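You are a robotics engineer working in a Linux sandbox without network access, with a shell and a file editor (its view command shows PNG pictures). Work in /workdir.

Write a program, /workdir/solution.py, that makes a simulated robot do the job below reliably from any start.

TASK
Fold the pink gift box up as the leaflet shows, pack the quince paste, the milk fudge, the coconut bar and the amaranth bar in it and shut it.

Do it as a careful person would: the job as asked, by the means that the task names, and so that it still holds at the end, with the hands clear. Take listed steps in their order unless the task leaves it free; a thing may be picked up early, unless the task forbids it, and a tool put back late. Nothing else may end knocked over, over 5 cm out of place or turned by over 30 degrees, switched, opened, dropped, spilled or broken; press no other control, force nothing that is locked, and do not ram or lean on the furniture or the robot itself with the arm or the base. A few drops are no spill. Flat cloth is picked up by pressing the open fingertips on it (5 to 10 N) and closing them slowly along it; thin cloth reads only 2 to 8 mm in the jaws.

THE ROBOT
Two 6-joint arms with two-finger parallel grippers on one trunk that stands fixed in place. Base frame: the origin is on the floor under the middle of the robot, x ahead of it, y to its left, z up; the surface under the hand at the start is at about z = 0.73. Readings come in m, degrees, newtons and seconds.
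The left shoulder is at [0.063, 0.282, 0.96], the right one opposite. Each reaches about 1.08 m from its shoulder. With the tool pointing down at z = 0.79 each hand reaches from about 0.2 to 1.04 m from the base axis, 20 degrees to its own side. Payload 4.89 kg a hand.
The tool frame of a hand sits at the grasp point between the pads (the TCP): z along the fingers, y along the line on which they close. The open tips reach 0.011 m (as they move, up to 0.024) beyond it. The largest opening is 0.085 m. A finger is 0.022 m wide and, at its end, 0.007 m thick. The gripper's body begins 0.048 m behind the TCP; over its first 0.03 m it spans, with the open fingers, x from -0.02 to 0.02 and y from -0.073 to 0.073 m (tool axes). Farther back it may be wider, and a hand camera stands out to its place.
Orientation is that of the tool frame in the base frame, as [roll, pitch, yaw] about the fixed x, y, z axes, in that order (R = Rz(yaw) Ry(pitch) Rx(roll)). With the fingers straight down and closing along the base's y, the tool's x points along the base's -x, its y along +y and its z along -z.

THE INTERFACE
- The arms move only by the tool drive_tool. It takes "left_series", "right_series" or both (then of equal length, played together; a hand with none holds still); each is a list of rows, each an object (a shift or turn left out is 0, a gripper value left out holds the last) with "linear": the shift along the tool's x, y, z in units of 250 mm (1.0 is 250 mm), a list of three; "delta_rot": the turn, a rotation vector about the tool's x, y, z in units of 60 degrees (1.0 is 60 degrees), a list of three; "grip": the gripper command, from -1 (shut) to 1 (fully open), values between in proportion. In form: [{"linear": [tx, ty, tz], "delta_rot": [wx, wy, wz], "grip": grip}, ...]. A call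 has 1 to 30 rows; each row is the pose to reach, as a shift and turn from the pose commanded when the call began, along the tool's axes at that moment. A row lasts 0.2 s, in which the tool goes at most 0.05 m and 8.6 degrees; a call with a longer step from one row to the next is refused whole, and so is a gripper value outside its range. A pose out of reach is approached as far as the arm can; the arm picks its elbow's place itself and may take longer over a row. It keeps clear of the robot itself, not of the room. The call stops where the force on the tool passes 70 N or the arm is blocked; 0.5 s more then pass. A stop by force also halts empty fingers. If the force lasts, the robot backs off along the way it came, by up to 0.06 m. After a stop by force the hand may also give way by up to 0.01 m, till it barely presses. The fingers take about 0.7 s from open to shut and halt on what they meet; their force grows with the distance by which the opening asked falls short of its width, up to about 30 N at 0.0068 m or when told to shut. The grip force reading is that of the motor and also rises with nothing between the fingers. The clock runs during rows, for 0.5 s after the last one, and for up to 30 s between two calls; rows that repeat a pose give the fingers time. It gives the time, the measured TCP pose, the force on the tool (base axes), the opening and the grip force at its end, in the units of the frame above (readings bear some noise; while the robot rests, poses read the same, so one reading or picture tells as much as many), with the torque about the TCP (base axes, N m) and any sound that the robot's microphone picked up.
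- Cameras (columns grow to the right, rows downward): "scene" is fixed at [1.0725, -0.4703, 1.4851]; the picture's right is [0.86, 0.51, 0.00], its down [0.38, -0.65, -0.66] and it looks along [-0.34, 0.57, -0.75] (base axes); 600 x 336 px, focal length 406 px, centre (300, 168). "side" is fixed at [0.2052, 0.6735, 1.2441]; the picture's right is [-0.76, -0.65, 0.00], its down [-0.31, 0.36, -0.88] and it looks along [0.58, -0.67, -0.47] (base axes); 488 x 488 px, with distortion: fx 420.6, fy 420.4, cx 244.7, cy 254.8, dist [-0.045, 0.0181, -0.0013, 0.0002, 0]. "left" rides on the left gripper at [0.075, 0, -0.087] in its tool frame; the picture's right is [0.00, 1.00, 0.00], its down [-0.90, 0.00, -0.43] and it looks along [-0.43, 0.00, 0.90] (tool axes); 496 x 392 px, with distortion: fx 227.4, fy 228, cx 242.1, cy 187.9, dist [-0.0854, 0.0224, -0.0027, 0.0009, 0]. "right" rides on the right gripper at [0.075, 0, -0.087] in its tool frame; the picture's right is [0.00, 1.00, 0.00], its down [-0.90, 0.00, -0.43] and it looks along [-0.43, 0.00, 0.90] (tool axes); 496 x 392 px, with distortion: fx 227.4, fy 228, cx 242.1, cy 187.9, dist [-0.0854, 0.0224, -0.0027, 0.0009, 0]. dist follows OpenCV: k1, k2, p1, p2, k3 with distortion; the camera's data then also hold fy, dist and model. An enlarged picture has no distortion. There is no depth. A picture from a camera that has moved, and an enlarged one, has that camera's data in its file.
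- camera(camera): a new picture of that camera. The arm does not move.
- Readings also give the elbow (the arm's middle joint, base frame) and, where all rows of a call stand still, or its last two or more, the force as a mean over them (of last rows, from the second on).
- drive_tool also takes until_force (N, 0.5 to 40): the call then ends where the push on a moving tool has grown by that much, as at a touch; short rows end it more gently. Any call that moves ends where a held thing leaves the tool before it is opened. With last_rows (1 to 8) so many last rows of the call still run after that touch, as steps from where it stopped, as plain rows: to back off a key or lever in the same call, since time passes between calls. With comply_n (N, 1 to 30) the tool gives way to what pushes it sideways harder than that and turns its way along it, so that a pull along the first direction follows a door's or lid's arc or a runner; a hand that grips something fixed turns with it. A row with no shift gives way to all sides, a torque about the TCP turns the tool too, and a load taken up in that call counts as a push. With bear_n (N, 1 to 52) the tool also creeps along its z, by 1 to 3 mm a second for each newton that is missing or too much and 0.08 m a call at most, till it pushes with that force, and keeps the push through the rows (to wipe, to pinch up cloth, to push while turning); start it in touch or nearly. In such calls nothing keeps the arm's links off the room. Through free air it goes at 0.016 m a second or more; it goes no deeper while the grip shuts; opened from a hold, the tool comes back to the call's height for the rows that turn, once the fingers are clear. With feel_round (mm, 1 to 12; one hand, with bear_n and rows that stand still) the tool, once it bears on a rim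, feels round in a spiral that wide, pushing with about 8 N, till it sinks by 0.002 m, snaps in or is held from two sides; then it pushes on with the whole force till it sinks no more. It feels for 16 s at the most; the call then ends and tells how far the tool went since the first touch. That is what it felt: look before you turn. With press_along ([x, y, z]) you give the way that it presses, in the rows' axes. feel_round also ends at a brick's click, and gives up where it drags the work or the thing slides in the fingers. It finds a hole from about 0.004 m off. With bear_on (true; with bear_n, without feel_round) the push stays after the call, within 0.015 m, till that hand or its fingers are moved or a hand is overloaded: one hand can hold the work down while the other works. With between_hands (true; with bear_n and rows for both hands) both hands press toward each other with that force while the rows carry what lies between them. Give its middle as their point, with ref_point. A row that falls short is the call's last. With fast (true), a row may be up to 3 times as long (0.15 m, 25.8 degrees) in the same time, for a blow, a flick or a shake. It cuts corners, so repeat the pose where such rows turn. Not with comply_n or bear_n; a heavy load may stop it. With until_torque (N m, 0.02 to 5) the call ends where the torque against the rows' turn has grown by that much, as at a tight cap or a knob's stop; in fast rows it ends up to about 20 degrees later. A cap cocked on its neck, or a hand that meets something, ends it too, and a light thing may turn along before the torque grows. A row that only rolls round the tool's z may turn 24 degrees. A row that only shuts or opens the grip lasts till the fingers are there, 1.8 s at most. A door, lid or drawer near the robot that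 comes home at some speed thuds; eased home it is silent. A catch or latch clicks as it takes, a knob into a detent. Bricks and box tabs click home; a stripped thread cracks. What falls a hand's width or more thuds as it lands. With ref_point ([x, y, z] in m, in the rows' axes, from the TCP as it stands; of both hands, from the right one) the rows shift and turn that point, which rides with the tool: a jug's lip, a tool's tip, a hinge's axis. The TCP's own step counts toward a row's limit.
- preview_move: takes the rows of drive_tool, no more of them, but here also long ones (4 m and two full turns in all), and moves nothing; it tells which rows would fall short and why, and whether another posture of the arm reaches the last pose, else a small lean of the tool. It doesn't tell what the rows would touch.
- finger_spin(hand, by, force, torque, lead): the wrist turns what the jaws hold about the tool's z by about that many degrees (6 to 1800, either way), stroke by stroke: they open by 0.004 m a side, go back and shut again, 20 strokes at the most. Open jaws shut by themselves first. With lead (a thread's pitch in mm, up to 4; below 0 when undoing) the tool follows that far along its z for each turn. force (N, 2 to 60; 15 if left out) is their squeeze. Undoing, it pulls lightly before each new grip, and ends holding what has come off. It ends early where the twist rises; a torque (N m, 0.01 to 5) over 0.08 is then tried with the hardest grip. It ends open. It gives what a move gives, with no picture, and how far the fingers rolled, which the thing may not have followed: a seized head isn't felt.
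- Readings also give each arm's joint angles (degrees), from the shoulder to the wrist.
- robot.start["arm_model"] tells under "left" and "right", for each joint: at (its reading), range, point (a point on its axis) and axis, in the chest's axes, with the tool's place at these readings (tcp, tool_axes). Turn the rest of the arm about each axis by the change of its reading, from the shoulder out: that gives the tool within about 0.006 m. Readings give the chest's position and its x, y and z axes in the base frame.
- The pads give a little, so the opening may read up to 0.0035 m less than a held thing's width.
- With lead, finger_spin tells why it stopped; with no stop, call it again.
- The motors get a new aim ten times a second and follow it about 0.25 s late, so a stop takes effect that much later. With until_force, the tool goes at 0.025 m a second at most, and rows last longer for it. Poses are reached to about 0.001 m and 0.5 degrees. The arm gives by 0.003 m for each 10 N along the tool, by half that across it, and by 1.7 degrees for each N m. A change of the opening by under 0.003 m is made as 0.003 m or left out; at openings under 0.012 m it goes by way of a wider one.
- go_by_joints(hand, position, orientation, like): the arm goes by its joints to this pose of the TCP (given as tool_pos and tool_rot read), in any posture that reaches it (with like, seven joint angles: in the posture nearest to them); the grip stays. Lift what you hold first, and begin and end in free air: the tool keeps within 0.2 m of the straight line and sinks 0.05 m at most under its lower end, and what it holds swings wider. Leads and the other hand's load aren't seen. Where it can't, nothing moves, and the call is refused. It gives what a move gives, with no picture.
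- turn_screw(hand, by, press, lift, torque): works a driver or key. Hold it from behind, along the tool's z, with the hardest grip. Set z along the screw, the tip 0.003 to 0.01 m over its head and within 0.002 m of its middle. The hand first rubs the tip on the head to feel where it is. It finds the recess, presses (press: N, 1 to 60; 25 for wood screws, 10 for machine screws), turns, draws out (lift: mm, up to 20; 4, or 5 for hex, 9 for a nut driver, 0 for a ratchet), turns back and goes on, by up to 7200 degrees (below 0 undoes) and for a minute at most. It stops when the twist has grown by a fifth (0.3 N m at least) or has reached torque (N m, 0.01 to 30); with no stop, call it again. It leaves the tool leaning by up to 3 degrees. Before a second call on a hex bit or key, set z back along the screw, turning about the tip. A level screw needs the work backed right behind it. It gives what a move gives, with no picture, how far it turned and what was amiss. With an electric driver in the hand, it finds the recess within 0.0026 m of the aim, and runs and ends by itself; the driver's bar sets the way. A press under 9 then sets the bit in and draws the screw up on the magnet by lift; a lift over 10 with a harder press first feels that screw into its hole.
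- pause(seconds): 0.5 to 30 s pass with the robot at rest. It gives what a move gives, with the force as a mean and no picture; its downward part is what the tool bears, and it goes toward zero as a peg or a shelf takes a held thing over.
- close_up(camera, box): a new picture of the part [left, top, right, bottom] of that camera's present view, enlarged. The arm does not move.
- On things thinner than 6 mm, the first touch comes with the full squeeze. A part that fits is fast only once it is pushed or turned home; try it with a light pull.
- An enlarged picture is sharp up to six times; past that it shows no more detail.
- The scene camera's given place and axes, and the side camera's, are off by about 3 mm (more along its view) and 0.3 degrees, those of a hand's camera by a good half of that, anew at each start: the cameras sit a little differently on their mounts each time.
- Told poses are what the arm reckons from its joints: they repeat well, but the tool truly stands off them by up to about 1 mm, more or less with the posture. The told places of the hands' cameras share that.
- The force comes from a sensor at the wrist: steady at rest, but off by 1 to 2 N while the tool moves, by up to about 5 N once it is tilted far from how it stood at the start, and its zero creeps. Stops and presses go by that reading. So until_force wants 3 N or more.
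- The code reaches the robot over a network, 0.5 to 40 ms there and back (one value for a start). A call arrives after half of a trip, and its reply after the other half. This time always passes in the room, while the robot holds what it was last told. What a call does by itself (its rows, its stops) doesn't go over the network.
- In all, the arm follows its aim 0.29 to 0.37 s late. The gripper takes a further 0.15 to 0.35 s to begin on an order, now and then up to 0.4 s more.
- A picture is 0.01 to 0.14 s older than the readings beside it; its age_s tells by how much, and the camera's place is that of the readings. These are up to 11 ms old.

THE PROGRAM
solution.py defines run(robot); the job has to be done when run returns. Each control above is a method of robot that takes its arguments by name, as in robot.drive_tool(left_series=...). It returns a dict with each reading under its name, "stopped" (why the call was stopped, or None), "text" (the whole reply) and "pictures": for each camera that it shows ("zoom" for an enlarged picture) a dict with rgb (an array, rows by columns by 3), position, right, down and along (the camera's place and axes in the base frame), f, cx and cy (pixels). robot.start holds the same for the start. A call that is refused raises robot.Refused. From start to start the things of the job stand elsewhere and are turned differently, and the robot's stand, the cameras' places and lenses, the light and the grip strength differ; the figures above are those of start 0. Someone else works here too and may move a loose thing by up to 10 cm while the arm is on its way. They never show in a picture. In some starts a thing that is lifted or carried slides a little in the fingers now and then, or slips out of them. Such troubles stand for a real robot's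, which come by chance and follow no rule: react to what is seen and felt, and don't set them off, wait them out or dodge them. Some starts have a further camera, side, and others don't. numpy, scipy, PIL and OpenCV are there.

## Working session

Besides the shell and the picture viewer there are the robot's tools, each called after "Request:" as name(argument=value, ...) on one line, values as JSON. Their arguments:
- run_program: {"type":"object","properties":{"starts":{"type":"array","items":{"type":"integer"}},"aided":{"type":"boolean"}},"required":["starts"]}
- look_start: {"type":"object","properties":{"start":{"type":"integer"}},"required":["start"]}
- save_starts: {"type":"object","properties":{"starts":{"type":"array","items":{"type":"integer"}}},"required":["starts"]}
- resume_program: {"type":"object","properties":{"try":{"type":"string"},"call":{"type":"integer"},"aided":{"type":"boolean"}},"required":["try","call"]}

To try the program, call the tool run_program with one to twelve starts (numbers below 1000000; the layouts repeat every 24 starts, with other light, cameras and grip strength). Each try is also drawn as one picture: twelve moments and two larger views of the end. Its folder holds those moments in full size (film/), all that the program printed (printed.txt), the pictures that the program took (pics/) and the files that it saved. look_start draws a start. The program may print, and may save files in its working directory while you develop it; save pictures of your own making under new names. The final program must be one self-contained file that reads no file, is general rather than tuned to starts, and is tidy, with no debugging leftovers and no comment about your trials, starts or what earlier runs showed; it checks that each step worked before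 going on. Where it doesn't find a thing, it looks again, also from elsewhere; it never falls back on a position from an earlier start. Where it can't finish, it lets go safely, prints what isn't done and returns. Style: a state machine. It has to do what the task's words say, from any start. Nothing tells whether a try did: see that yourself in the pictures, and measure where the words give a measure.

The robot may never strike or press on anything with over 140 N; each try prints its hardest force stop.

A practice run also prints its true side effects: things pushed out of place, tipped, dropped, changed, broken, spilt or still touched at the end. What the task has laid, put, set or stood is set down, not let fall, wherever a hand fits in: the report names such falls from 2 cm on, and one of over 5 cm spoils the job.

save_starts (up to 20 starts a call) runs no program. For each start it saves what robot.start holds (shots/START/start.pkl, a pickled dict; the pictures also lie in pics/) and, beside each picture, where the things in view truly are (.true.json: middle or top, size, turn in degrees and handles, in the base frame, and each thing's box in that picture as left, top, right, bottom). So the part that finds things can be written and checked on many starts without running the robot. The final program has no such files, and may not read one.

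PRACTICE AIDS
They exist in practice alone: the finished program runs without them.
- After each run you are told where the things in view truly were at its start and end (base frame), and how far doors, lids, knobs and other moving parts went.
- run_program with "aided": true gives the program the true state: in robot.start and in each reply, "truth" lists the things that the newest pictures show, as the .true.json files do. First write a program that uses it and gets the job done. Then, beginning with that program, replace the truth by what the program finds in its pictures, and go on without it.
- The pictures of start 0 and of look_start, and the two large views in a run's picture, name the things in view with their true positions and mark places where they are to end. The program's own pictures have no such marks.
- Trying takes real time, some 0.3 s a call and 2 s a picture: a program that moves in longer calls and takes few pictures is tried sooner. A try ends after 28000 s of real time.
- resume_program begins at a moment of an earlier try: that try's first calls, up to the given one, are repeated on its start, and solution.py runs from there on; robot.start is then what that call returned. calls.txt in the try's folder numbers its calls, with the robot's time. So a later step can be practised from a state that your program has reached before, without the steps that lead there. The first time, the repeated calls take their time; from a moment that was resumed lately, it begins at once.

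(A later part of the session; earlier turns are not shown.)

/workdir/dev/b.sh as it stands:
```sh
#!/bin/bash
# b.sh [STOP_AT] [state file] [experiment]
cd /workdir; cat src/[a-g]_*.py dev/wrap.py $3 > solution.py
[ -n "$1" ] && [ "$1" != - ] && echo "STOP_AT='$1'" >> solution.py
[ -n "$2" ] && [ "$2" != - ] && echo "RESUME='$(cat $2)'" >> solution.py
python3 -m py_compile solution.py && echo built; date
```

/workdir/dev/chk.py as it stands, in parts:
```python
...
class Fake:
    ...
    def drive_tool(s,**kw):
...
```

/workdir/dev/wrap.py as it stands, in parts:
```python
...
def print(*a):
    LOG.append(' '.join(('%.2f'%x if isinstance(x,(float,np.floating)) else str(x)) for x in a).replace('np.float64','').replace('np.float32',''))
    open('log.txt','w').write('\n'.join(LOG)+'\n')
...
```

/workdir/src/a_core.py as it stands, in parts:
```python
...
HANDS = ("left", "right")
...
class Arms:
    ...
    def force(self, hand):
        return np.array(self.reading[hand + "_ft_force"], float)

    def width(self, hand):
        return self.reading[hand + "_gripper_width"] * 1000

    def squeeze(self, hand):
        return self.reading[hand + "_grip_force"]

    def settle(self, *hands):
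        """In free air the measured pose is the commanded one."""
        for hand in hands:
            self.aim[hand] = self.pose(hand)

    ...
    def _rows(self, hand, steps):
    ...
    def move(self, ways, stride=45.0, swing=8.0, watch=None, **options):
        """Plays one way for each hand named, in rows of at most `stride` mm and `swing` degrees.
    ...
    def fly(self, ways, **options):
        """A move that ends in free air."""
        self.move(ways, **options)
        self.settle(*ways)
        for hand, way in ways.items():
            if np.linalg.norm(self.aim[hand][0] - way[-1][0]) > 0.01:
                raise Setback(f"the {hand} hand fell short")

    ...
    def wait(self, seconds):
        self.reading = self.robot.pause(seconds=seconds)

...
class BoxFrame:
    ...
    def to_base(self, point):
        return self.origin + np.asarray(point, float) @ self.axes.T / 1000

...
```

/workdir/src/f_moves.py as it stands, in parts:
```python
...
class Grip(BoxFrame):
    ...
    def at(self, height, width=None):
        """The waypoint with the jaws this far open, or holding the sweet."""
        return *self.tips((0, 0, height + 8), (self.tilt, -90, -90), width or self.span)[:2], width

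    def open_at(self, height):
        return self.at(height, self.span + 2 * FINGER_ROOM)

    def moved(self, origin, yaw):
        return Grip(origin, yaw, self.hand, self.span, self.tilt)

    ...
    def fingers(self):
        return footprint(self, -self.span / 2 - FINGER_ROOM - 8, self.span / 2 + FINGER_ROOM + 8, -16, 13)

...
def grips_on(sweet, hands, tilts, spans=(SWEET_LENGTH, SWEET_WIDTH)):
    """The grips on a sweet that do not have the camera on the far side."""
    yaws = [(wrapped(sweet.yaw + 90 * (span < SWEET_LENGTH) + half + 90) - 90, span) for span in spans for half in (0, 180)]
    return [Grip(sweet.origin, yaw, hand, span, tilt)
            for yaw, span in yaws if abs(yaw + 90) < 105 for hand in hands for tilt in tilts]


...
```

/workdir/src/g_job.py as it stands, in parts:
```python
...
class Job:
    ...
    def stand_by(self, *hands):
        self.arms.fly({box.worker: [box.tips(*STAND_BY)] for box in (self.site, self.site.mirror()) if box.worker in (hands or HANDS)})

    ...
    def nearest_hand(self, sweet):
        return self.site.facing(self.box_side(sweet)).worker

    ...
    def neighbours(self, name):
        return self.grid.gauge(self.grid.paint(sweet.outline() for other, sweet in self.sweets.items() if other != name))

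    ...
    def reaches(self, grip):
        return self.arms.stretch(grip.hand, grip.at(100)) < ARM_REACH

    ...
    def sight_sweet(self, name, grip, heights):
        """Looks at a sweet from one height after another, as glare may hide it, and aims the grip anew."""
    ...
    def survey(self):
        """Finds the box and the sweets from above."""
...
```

```bash
cd /workdir; cat runs/058_start*/log.txt | grep -v '^#'
```

```text
qui 6 size 51.17
   C 1.3 0.5 0.1 0.2 1.1 1.7 1.2 1.3
   B 4.3 3.0*(0.5/2.9/2.0s) 1.3*(0.2/1.6/1.5s) 1.6*(0.8/2.3/2.0s) 3.4 3.5 4.1 3.8
   D 3.2 2.0*(0.5/2.4/2.0s) 3.9 3.3 1.6*(0.9/2.0/1.9s) 3.0 3.6 3.8
   A 3.7 2.6 1.8*(1.8/4.9/2.1s) 3.1 3.8 3.4 3.4 3.2
milk fudge moved
mil 6 size 48.81
   C 0.5 0.6 1.4 0.2 1.4 0.3 0.1*(-0.4/0.0/2.0s) 0.4
   B 4.5 4.1 5.8 2.5 5.3 4.6 0.0 3.6
   D 4.1 4.1 0.0*(0.4/0.0/1.9s) 2.3 4.0 3.6 4.1 4.2
   A 4.1 4.2 1.1 4.7 4.0 3.8 2.8 2.2
ama 30 size 52.45
   C 1.6 1.5 0.9 0.1 0.1 0.0 0.1 0.7
   B 5.7 5.7 5.7 2.6*(0.7/2.1/1.7s) 5.2 4.6 5.5 4.7
   D 4.7 4.6 4.8 0.0*(4.0/0.1/1.8s) 2.8 2.6 2.4 4.0
   A 4.4 4.7 0.9(-3.6/8.4/2.0s) 3.3 3.3 3.3 5.1 4.3
[607s #167] end
qui 6 size 52.57
   C 1.0 1.1 1.6 1.2 1.1*(1.1/1.3/1.9s) 1.5 2.1 2.1
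   B 3.8 2.1*(0.6/3.2/1.2s) 3.8 3.8 3.7 3.6 4.1 1.4*(0.3/2.6/2.3s)
   D 3.7 1.1*(0.9/1.9/2.0s) 3.8 3.5 3.5 3.4 3.0 3.2
   A 3.0 3.7 4.0 3.3 3.3 3.6 3.2 3.6
mil 6 size 54.06
   C 1.0 1.3 1.1 3.9 1.4 1.1 0.8 0.8
   B 5.1 5.9 4.9 1.5*(0.8/1.6/1.9s) 4.5 4.4 5.0 3.6
   D 5.7 5.4 4.2 3.9 4.2 5.8 3.6 3.2
   A 5.1 6.1 5.5 4.6*(8.1/1.7/2.0s) 5.3 0.3*(0.9/0.1/2.0s) 4.5 3.8
ama 18 size 56.21
   C 0.1*(1.8/0.0/1.8s) 0.8 1.2 1.0 0.9 1.2 0.1 1.1
   B 1.2 5.4 5.2 5.4 3.3*(2.6/2.9/2.0s) 4.9*(3.8/2.2/2.0s) 4.6 5.3
   D 3.5 4.1 3.8 4.1 2.9 5.0 3.1 4.0
   A 3.4 4.3 3.8 3.8 4.4 5.1 3.2 3.7
[596s #148] end
qui 6 size 50.13
   C 1.1 1.0 2.1 0.9 1.3 1.6 1.9 1.2
   B 2.8*(-0.7/2.4/2.0s) 1.8*(0.9/2.2/2.0s) 3.7*(-1.1/3.3/2.1s) 3.4 2.6 2.7 3.0 3.6
   D 1.9*(1.1/2.1/1.7s) 1.2*(0.9/2.3/1.9s) 2.7 2.7 2.8 4.3 2.8 4.5
   A 1.5 1.9 1.2*(0.8/1.8/2.1s) 3.5 3.9 3.1 5.3 2.8
mil 6 size 44.86
   C 0.9 1.3 1.3 0.7 1.9 0.0 0.0*(2.8/0.0/2.0s) 1.5
   B 4.8 5.0*(0.9/4.8/1.7s) 0.0*(0.3/0.2/2.0s) 4.3 5.6 1.5 0.0*(0.5/0.1/1.9s) 5.6
   D 3.3 5.3 1.9 2.1 4.1 5.3 1.9 6.3
   A 4.1 4.5 3.6 4.8 0.0(-0.5/22.9/1.3s) 4.5 4.5 4.0
ama 6 size 53.36
   C 0.6 1.1 1.9 0.1 1.2 0.8 1.1 0.3
   B 5.3 6.3 22.9*(9.2/1.3/1.7s) 1.8*(0.9/1.7/1.7s) 1.6*(-1.3/27.7/2.2s) 6.1 6.6 4.5
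   D 7.3 2.5*(2.4/0.1/2.1s) 2.7 4.1 5.0*(1.9/5.3/2.3s) 4.4 4.6 3.0
   A 4.8 1.4 2.7 4.4 3.7*(1.3/4.2/2.3s) 4.1 4.5 3.7
[584s #148] end
qui 6 size 52.20
   C 1.2 1.1 0.4 0.7 0.3 0.6 0.5 2.3
   B 2.7 4.2 2.2 2.6 2.3 2.1 1.2*(1.1/2.5/1.6s) 6.4
   D 2.9 1.8*(1.4/2.2/2.0s) 2.4 2.7 1.9 1.9 0.0*(3.3/6.9/2.2s) 4.6
   A 3.3 2.1 3.0 2.2 1.9 1.8*(1.1/2.2/2.0s) 4.9 5.3
mil 6 size 53.06
   C 0.1(-2.8/15.9/1.0s) 1.2 1.1 1.0 1.7*(2.6/0.0/1.9s) 1.0 2.0 1.2
   B 2.9 4.2 3.9 3.4*(6.3/2.4/2.2s) 4.2 4.2 3.3 3.9
   D 2.2 5.3 3.0*(4.7/1.7/2.4s) 3.0*(2.2/4.8/2.2s) 2.9 3.1 4.1*(0.7/0.1/2.1s) 0.9*(2.2/1.0/2.9s)
   A 1.2 5.2 4.4 4.4 3.6 2.9*(2.2/15.0/1.9s) 3.3 4.1
ama 6 size 56.94
   C 1.2*(3.8/0.0/1.7s) 1.2 1.1 0.8 0.3 0.9 1.0 0.7
   B 4.8 4.6 6.0 4.3 4.2 5.6 5.6 4.8
   D 5.3 5.2 4.5 5.2 5.3 4.9 4.0 2.5*(1.1/3.1/2.5s)
   A 3.9 4.6 4.6 4.6 3.3 3.9 5.0 2.4
[578s #148] end
```

```bash
cd /workdir && cat > dev/x59.py <<'E'
def experiment(job,spy):
    a=job.arms; job.survey(); job.stand_by(); rng=np.random.default_rng(1)
    def rows(h,steps,**k):
        r=spy.r.drive_tool(**{h+'_series':a._rows(h,steps)},**k); a.reading=r
        if r['stopped']: a.settle(h)
        else: a.aim[h]=steps[-1][:2]
        return ('*' if 'left the' in r['stopped'] else '!') if r['stopped'] else ''
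    for name in ('milk fudge','amaranth bar','quince paste'):
        for attempt in range(2):
            s=job.sweets[name]; nb=job.neighbours(name); span=58.
            G=[g for g in grips_on(s,HANDS,(6,18,30),[span]) if job.reaches(g) and nb(g.fingers())>2]
            if not G: break
            g=max(G,key=lambda g:20*(g.hand==job.nearest_hand(s))-g.tilt/6); h=g.hand
            a.fly({h:[g.open_at(130)]})
            try:
                for heights in ((100,140),(40,70,100)): g=job.sight_sweet(name,g,heights)
            except Setback: print(name,'moved'); job.survey(); job.stand_by(); continue
            a.fly({h:[g.open_at(30)]}); a.fly({h:[g.open_at(0)]},stride=16)
            q=name[0]=='q'; D=6 if q else 2.6
            st=lambda e:f'{a.width(h):.1f}/{a.squeeze(h)}{e}'
            o=[]
            for n in range(7):
                rows(h,[g.at(0,span+8)]*2); e=rows(h,[g.at(0,span+1.2)]*2); o.append('|'+e)
                rows(h,[g.at(16)]); rows(h,[(*a.aim[h],span-D)]*6); f0=a.force(h)[2]
                e=rows(h,[g.at(z) for z in (12,10,8,6,4,2,0)]+[g.at(0)]*8,until_force=12); o.append(st(e)+f'z{a.force(h)[2]-f0:.0f}')
                a.wait(0.5); o.append(f'{a.squeeze(h)}')
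            print(name[:3],g.tilt,'wedge',*o)
            rows(h,[g.at(0,span+8)]*2); o=[st(rows(h,[(*a.aim[h],span-D-1)]))]
            for n in range(5): o.append(st(rows(h,[(*a.aim[h],None)]*25)))
            o.append('lifted '+st(rows(h,[g.at(10)])))
            for n in range(4): o.append(st(rows(h,[(*a.aim[h],None)]*25)))
            print('   steady',*o); rows(h,[g.at(0.5)])
            rows(h,[(*a.aim[h],span+20)]); a.move({h:[g.open_at(0)]*2}); a.fly({h:[g.open_at(130)]}); job.stand_by()
            break
E
dev/b.sh - - dev/x59.py; grep -h 'pinch_front' runs/052_start{10,15,16,18}/log.txt runs/04[89]*/log.txt | awk '{printf "%s ",$3}'
```

```text
built
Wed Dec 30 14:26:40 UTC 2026
F=18.1 F=18.2 F=18.1 F=35.1 F=34.7 F=34.4 F=21.6 F=30.2 F=29.4 F=29.5 F=23.9 F=24.4 F=23.2 F=36.7 F=36.7 F=37.0 F=21.9 F=21.7 F=22.4 F=32.5 F=32.6 F=32.7 F=29.3 F=29.3 F=29.2 F=31.0 F=31.7 F=30.4 F=36.3 F=35.9 F=36.2 F=35.8 F=23.7 F=24.4 F=23.9 F=18.1 F=17.9 F=18.0 F=26.0 F=26.2 F=25.5 F=35.4 F=35.7 F=36.2 F=29.3 F=29.2 F=28.9 F=25.2 F=25.0 F=25.0 
```

Request:
run_program(starts=[18,20,9], aided=true)

```text
start 18: the program ran to its end; ended at 429 s after 220 calls; force stops 0; side effects: sweet quince broken; picture: runs/059_start18/film.png
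truly, at the start (base frame, m): pink gift box middle [0.732, -0.067, 0.731], turned -70.0 degrees; quince paste middle [0.734, 0.242, 0.739], turned 145.0 degrees; pink gift box inside top [0.736, -0.065, 0.732], turned -70.0 degrees; milk fudge middle [0.777, -0.282, 0.74], turned -82.0 degrees; coconut bar middle [0.928, -0.288, 0.739], turned 93.0 degrees; amaranth bar middle [0.947, 0.146, 0.739], turned 27.0 degrees; brass wing nut middle [0.79, 0.397, 0.83], turned -90.0 degrees; pink gift box left inner wall middle [0.674, 0.091, 0.731], turned to 0.0 degrees (shut 90.0, open 0.0); pink gift box right front ear middle [0.696, -0.194, 0.731], turned to -0.0 degrees (shut 90.0, open 0.0); pink gift box left wall top middle [0.684, 0.065, 0.731], turned to 0.0 degrees (shut 90.0, open 0.0); pink gift box left outer wall middle [0.693, 0.038, 0.731], turned to -0.0 degrees (shut 90.0, open 0.0); pink gift box left back ear middle [0.768, 0.06, 0.731], turned to 0.0 degrees (shut 90.0, open 0.0); pink gift box front wall middle [0.658, -0.094, 0.731], turned to 0.0 degrees (shut 90.0, open 0.0); pink gift box left front ear middle [0.622, 0.006, 0.731], turned to -0.0 degrees (shut 90.0, open 0.0); mill bridge middle [0.79, 0.461, 0.819], turned -90.0 degrees; pink gift box left lid wing middle [0.849, 0.079, 0.731], turned to 0.0 degrees (shut 90.0, open 0.0)
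truly, at the end (base frame, m): pink gift box middle [0.732, -0.066, 0.731], turned -70.0 degrees; quince paste middle [0.728, 0.243, 0.737], turned 139.0 degrees; pink gift box inside top [0.736, -0.065, 0.732], turned -70.0 degrees; milk fudge middle [0.785, -0.28, 0.74], turned -78.0 degrees; coconut bar middle [0.928, -0.288, 0.739], turned 93.0 degrees; amaranth bar middle [0.945, 0.143, 0.739], turned 21.0 degrees; pink gift box right front ear middle [0.696, -0.193, 0.731], turned to 0.0 degrees (shut 90.0, open 0.0); brass wing nut middle [0.79, 0.397, 0.83], turned -90.0 degrees; pink gift box front wall middle [0.658, -0.093, 0.731], turned to 0.0 degrees (shut 90.0, open 0.0); pink gift box right inner wall middle [0.79, -0.224, 0.731], turned to -0.1 degrees (shut 90.0, open 0.0); pink gift box right wall top middle [0.781, -0.198, 0.731], turned to -0.1 degrees (shut 90.0, open 0.0); mill bridge middle [0.79, 0.461, 0.819], turned -90.0 degrees; pink gift box right outer wall middle [0.771, -0.171, 0.731], turned to 0.1 degrees (shut 90.0, open 0.0); pink gift box left inner wall middle [0.674, 0.092, 0.731], turned to -0.0 degrees (shut 90.0, open 0.0); pink gift box left wall top middle [0.684, 0.066, 0.731], turned to -0.0 degrees (shut 90.0, open 0.0); brass wing nut middle [0.79, 0.525, 0.83], turned -90.0 degrees
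truly, parts that move: pink gift box left inner wall turns from 90 (shut) to 0 (open) degrees: 0 at the start, 0 to 0 on the way, -0 at the end; pink gift box right front ear turns from 90 (shut) to 0 (open) degrees: -0 at the start, -0 to -0 on the way, 0 at the end; pink gift box left wall top turns from 90 (shut) to 0 (open) degrees: 0 at the start, 0 to 0 on the way, -0 at the end; pink gift box left outer wall turns from 90 (shut) to 0 (open) degrees: -0 at the start, -0 to -0 on the way, -0 at the end; pink gift box left back ear turns from 90 (shut) to 0 (open) degrees: 0 at the start, 0 to 0 on the way, -0 at the end; pink gift box front wall turns from 90 (shut) to 0 (open) degrees: 0 at the start, 0 to 0 on the way, 0 at the end; pink gift box left front ear turns from 90 (shut) to 0 (open) degrees: -0 at the start, -0 to -0 on the way, 0 at the end; pink gift box left lid wing turns from 90 (shut) to 0 (open) degrees: 0 at the start, 0 to 0 on the way, 0 at the end

start 20: the program ran to its end; ended at 433 s after 220 calls; force stops 0; side effects: sweet quince broken; sweet fudge broken; picture: runs/059_start20/film.png
truly, at the start (base frame, m): pink gift box middle [0.687, -0.026, 0.731], turned -67.0 degrees; quince paste middle [0.69, 0.252, 0.739], turned -162.0 degrees; pink gift box inside top [0.691, -0.024, 0.732], turned -67.0 degrees; milk fudge middle [0.715, -0.289, 0.739], turned 136.0 degrees; coconut bar middle [0.803, -0.253, 0.739], turned 172.0 degrees; amaranth bar middle [0.84, 0.209, 0.739], turned -30.0 degrees; brass wing nut middle [0.79, 0.397, 0.83], turned -90.0 degrees; pink gift box left inner wall middle [0.621, 0.129, 0.731], turned to 0.0 degrees (shut 90.0, open 0.0); pink gift box left wall top middle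 [0.632, 0.103, 0.731], turned to 0.0 degrees (shut 90.0, open 0.0); mill bridge middle [0.79, 0.461, 0.819], turned -90.0 degrees; pink gift box right front ear middle [0.657, -0.155, 0.731], turned to -0.0 degrees (shut 90.0, open 0.0); pink gift box left back ear middle [0.717, 0.103, 0.731], turned to 0.0 degrees (shut 90.0, open 0.0); pink gift box left outer wall middle [0.643, 0.077, 0.731], turned to -0.0 degrees (shut 90.0, open 0.0); pink gift box left lid wing middle [0.796, 0.126, 0.731], turned to 0.0 degrees (shut 90.0, open 0.0); pink gift box right inner wall middle [0.753, -0.181, 0.731], turned to 0.0 degrees (shut 90.0, open 0.0); pink gift box right wall top middle [0.742, -0.155, 0.731], turned to 0.0 degrees (shut 90.0, open 0.0)
truly, at the end (base frame, m): pink gift box middle [0.687, -0.026, 0.731], turned -67.0 degrees; quince paste middle [0.694, 0.255, 0.736], turned -165.0 degrees; pink gift box inside top [0.691, -0.024, 0.732], turned -67.0 degrees; milk fudge middle [0.715, -0.288, 0.739], turned 135.0 degrees; coconut bar middle [0.803, -0.253, 0.739], turned 172.0 degrees; amaranth bar middle [0.842, 0.209, 0.739], turned -30.0 degrees; pink gift box left inner wall middle [0.621, 0.129, 0.731], turned to 0.0 degrees (shut 90.0, open 0.0); pink gift box right front ear middle [0.657, -0.155, 0.731], turned to -0.0 degrees (shut 90.0, open 0.0); pink gift box left wall top middle [0.632, 0.103, 0.731], turned to 0.0 degrees (shut 90.0, open 0.0); brass wing nut middle [0.79, 0.397, 0.83], turned -90.0 degrees; pink gift box left outer wall middle [0.643, 0.077, 0.731], turned to -0.0 degrees (shut 90.0, open 0.0); pink gift box right inner wall middle [0.753, -0.181, 0.731], turned to 0.0 degrees (shut 90.0, open 0.0); pink gift box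 left back ear middle [0.717, 0.103, 0.731], turned to 0.0 degrees (shut 90.0, open 0.0); pink gift box right wall top middle [0.742, -0.155, 0.731], turned to 0.0 degrees (shut 90.0, open 0.0); pink gift box right outer wall middle [0.731, -0.129, 0.731], turned to -0.0 degrees (shut 90.0, open 0.0); pink gift box left front ear middle [0.574, 0.042, 0.731], turned to -0.0 degrees (shut 90.0, open 0.0)
truly, parts that move: pink gift box left inner wall turns from 90 (shut) to 0 (open) degrees: 0 at the start, 0 to 0 on the way, 0 at the end; pink gift box left wall top turns from 90 (shut) to 0 (open) degrees: 0 at the start, 0 to 0 on the way, 0 at the end; pink gift box right front ear turns from 90 (shut) to 0 (open) degrees: -0 at the start, -0 to -0 on the way, -0 at the end; pink gift box left back ear turns from 90 (shut) to 0 (open) degrees: 0 at the start, 0 to 0 on the way, 0 at the end; pink gift box left outer wall turns from 90 (shut) to 0 (open) degrees: -0 at the start, -0 to -0 on the way, -0 at the end; pink gift box left lid wing turns from 90 (shut) to 0 (open) degrees: 0 at the start, 0 to 0 on the way, 0 at the end; pink gift box right inner wall turns from 90 (shut) to 0 (open) degrees: 0 at the start, 0 to 0 on the way, 0 at the end; pink gift box right wall top turns from 90 (shut) to 0 (open) degrees: 0 at the start, 0 to 0 on the way, 0 at the end

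start 9: the program ran to its end; ended at 429 s after 220 calls; force stops 0; side effects: sweet quince broken; picture: runs/059_start9/film.png
truly, at the start (base frame, m): pink gift box middle [0.826, -0.011, 0.731], turned 96.0 degrees; quince paste middle [0.624, 0.314, 0.739], turned 10.0 degrees; pink gift box inside top [0.822, -0.012, 0.732], turned 96.0 degrees; milk fudge middle [0.802, -0.267, 0.739], turned 130.0 degrees; coconut bar middle [0.626, -0.275, 0.739], turned -68.0 degrees; amaranth bar middle [0.679, 0.181, 0.739], turned -30.0 degrees; brass wing nut middle [0.74, 0.397, 0.83], turned -90.0 degrees; pink gift box left lid wing middle [0.678, -0.125, 0.731], turned to 0.0 degrees (shut 90.0, open 0.0); pink gift box tuck flap middle [0.595, -0.037, 0.731], turned to -0.0 degrees (shut 90.0, open 0.0); mill bridge middle [0.74, 0.461, 0.819], turned -90.0 degrees; pink gift box lid middle [0.669, -0.029, 0.731], turned to -0.0 degrees (shut 90.0, open 0.0); brass wing nut middle [0.74, 0.525, 0.83], turned -90.0 degrees; pink gift box left back ear middle [0.76, -0.126, 0.731], turned to 0.0 degrees (shut 90.0, open 0.0); new grinding disc middle [0.82, 0.321, 0.742], turned -90.0 degrees; pink gift box back wall middle [0.747, -0.02, 0.731], turned to -0.0 degrees (shut 90.0, open 0.0); pink gift box right lid wing middle [0.657, 0.067, 0.731], turned to 0.0 degrees (shut 90.0, open 0.0)
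truly, at the end (base frame, m): pink gift box middle [0.826, -0.011, 0.731], turned 96.0 degrees; quince paste middle [0.631, 0.319, 0.737], turned 7.0 degrees; pink gift box inside top [0.822, -0.012, 0.732], turned 96.0 degrees; milk fudge middle [0.802, -0.267, 0.739], turned 129.0 degrees; coconut bar middle [0.626, -0.275, 0.739], turned -68.0 degrees; amaranth bar middle [0.68, 0.181, 0.739], turned -30.0 degrees; brass wing nut middle [0.74, 0.397, 0.83], turned -90.0 degrees; mill bridge middle [0.74, 0.461, 0.819], turned -90.0 degrees; pink gift box left lid wing middle [0.678, -0.125, 0.731], turned to 0.0 degrees (shut 90.0, open 0.0); pink gift box right lid wing middle [0.657, 0.067, 0.731], turned to 0.0 degrees (shut 90.0, open 0.0); pink gift box tuck flap middle [0.595, -0.037, 0.731], turned to -0.0 degrees (shut 90.0, open 0.0); brass wing nut middle [0.74, 0.525, 0.83], turned -90.0 degrees; pink gift box left back ear middle [0.76, -0.126, 0.731], turned to 0.0 degrees (shut 90.0, open 0.0); new grinding disc middle [0.82, 0.321, 0.742], turned -90.0 degrees; pink gift box right back ear middle [0.737, 0.086, 0.731], turned to 0.0 degrees (shut 90.0, open 0.0); pink gift box lid middle [0.669, -0.029, 0.731], turned to -0.0 degrees (shut 90.0, open 0.0)
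truly, parts that move: pink gift box left lid wing turns from 90 (shut) to 0 (open) degrees: 0 at the start, 0 to 0 on the way, 0 at the end; pink gift box tuck flap turns from 90 (shut) to 0 (open) degrees: -0 at the start, -0 to -0 on the way, -0 at the end; pink gift box lid turns from 90 (shut) to 0 (open) degrees: -0 at the start, -0 to -0 on the way, -0 at the end; pink gift box left back ear turns from 90 (shut) to 0 (open) degrees: 0 at the start, 0 to 0 on the way, 0 at the end; pink gift box back wall turns from 90 (shut) to 0 (open) degrees: -0 at the start, -0 to -0 on the way, -0 at the end; pink gift box right lid wing turns from 90 (shut) to 0 (open) degrees: 0 at the start, 0 to 0 on the way, 0 at the end; pink gift box right back ear turns from 90 (shut) to 0 (open) degrees: 0 at the start, 0 to 0 on the way, 0 at the end; pink gift box right outer wall turns from 90 (shut) to 0 (open) degrees: -0 at the start, -0 to -0 on the way, -0 at the end
```

```bash
cd /workdir; cat runs/059_start*/log.txt | grep -v '^#'
```

```text
mil 6 wedge | 55.5/1.0!z3 0.2 | 56.1/2.6!z4 1.7 | 55.5/0.7!z3 1.3 | 54.3/0.5!z5 1.8 | 55.5/1.3!z4 0.7 | 57.6/8.8z1 8.8 | 57.6/8.6z1 7.8
   steady 57.3/10.3 57.3/10.5 57.3/10.6 57.3/10.7 57.3/11.0 57.3/9.8 lifted 57.3/10.7 57.3/10.8 57.3/10.4 57.3/10.5 56.7/10.3
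ama 18 wedge | 56.4/3.1!z-0 3.0 | 56.4/3.8z3 4.0 | 56.4/3.7z4 3.7 | 56.4/3.3z5 3.5 | 56.4/2.9!z0 2.4 | 56.4/3.4z4 3.8 | 56.4/3.6z4 4.0
   steady 56.1/5.1 56.1/5.4 56.1/4.9 56.1/5.1 56.1/4.6 56.1/4.9 lifted 56.1/4.2 56.1/4.7 56.1/4.8 56.1/4.2 56.1/4.2
qui 6 wedge | 50.4/0.9!z6 0.6 | 52.8/0.4!z4 0.9 | 52.5/0.3!z3 0.7 | 52.8/0.0!z3 0.6 | 52.5/0.2!z4 0.4 | 51.9/0.8!z5 1.2 | 52.8/0.7!z4 1.2
   steady 50.7/8.9 51.3/4.8* 51.6/5.4 51.6/5.5 51.6/5.2 51.6/5.0 lifted 50.7/3.0 50.7/2.4 50.7/2.4 50.7/2.5 50.7/1.9
[429s #73] end
mil 6 wedge | 56.4/2.4z4 2.8 | 56.0/2.9!z1 3.1 | 55.7/0.1z0 0.0 | 55.7/0.1z1 0.0 | 55.7/0.1z0 0.0 | 55.7/0.1z0 0.0 | 55.7/0.1z-0 0.0
   steady 54.7/0.1 54.7/0.2 54.7/0.0 54.7/0.0 54.7/0.1 54.7/0.1 lifted 54.7/0.0 54.7/0.1 54.7/0.0 54.7/0.0 54.7/0.0
ama 6 wedge | 56.8/4.1z4 4.4 | 56.8/3.8!z2 3.1 | 56.8/4.1z5 3.6 | 56.8/4.1z5 3.6 | 56.8/3.1z4 3.3 | 56.8/3.8z4 3.3 | 56.8/3.3z3 3.5
   steady 56.8/0.0* 54.7/3.1 54.7/3.2 54.7/3.5 54.7/3.1 54.7/3.0 lifted 54.7/2.4 54.7/3.1 54.7/3.0 54.7/2.4 54.7/2.7
qui 6 wedge | 52.8/1.6z11 1.7 | 53.2/3.6!z4 3.3 | 52.1/0.1!z1 0.6 | 50.3/1.2!z7 0.3 | 42.8/1.4!z5 0.4 | 53.6/3.1z11 3.4 | 52.4/0.3!z4 0.8
   steady 53.6/9.9 53.6/8.3 53.2/7.2 53.2/7.2 53.2/7.1 53.2/7.3 lifted 50.0/1.5* 51.1/0.1 51.1/0.1 51.1/0.1 51.1/0.1
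[433s #73] end
mil 6 wedge | 56.4/2.2!z-0 2.2 | 56.4/3.4z4 2.6 | 55.2/1.3!z4 0.6 | 56.4/1.9z0 2.2 | 56.7/2.7z4 2.1 | 56.7/2.3z3 2.4 | 56.7/2.7z3 2.4
   steady 56.1/3.1 56.1/2.9 56.1/3.2 56.1/2.9 56.1/3.2 56.1/3.2 lifted 56.1/2.7 56.1/2.8 56.1/2.3 56.1/2.8 56.1/3.3
ama 6 wedge | 56.7/3.5z4 3.7 | 56.4/2.4z0 2.0 | 56.4/2.6z4 2.8 | 56.4/2.2z3 2.2 | 56.4/2.1z2 2.3 | 56.4/2.3z3 1.7 | 56.4/2.5z4 2.7
   steady 56.1/3.3 56.1/3.1 56.1/3.2 56.1/3.0 56.1/3.3 56.1/2.9 lifted 56.1/3.0 56.1/3.3 56.1/2.9 56.1/3.2 56.1/3.0
qui 6 wedge | 52.1/0.4!z5 0.7 | 52.7/2.2!z4 0.0 | 49.9/7.0!z5 0.8 | 52.4/0.0!z0 0.7 | 52.1/0.9!z3 0.0 | 52.4/2.2!z5 0.8 | 52.4/2.3!z6 0.2
   steady 55.2/13.1 55.2/12.6 55.2/12.5 55.2/13.0 55.2/12.5 55.2/12.2 lifted 49.3/0.6* 52.1/0.1 52.1/0.4 52.1/0.2 52.1/0.5
[429s #73] end
```

```bash
cd /workdir && cat > dev/x60.py <<'E'
def experiment(job,spy):
    a=job.arms; job.survey(); job.stand_by(); rng=np.random.default_rng(1)
    def rows(h,steps,**k):
        r=spy.r.drive_tool(**{h+'_series':a._rows(h,steps)},**k); a.reading=r
        if r['stopped']: a.settle(h)
        else: a.aim[h]=steps[-1][:2]
        return '*' if r['stopped'] else ''
    ST='DECKLMNO'
    for name in ('quince paste','milk fudge','amaranth bar'):
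        for attempt in range(2):
            s=job.sweets[name]; nb=job.neighbours(name); span=58.
            G=[g for g in grips_on(s,HANDS,(6,18,30),[span]) if job.reaches(g) and nb(g.fingers())>2]
            if not G: break
            g=max(G,key=lambda g:20*(g.hand==job.nearest_hand(s))-g.tilt/6); h=g.hand
            a.fly({h:[g.open_at(130)]})
            try:
                for heights in ((100,140),(40,70,100)): g=job.sight_sweet(name,g,heights)
            except Setback: print(name,'moved'); job.survey(); job.stand_by(); continue
            a.fly({h:[g.open_at(30)]}); a.fly({h:[g.open_at(0)]},stride=16)
            q=name[0]=='q'; size=58.; k=0.4 if q else 1.15; D=7 if q else 3.6
            o={st:[] for st in ST}; sg=1
            for n in range(4):
                for st in ST:
                    gj=g.moved(g.to_base((rng.uniform(-.7,.7),0,0)),g.yaw+rng.uniform(-1,1))
                    if st=='M': gj=g.moved(g.to_base((3.5*(-1)**n,0,0)),g.yaw)
                    if st=='N': gj=g.moved(g.origin,g.yaw+8*(-1)**n)
                    d={'C':D*.38,'E':D*.5,'L':D*1.35}.get(st,D); w=size-d
                    rows(h,[(*a.aim[h],span+20)])
                    pre={'C':w+3.2,'K':85,'M':size+11,'N':size+11}.get(st,size+5); z={'E':9,'O':6}.get(st,0)
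                    rows(h,[gj.at(z,max(pre,70))]*2+([gj.at(z,pre)]*2 if pre<70 else []))
                    if st=='E': e=rows(h,[gj.at(4.5,w-3.2),gj.at(0,w-3.2),gj.at(3,w)]+[gj.at(0,w)]*7)
                    else: e=rows(h,[(*a.aim[h],w)]*7)
                    f0=a.squeeze(h); a.wait(0.5); f=a.squeeze(h)
                    o[st].append(f'{f:.1f}{e}'+('^' if f0>f+3 else ''))
                    if st in 'DKLM' and not e and abs(f-k*d)>0.3*k*d: size=min(58,size-np.clip((k*d-f)/k*0.7,-1,3))
                    if st in 'MN': rows(h,[g.at(0,size+3)]); rows(h,[g.at(0,size+3)]); 
            print(name[:3],g.tilt,'size',size,*[f'{st}: '+' '.join(o[st]) for st in o])
            rows(h,[(*a.aim[h],span+20)]); a.move({h:[g.open_at(0)]*2}); a.fly({h:[g.open_at(130)]}); job.stand_by()
            break
E
dev/b.sh - - dev/x60.py
```

```text
built
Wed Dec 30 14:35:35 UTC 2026
```

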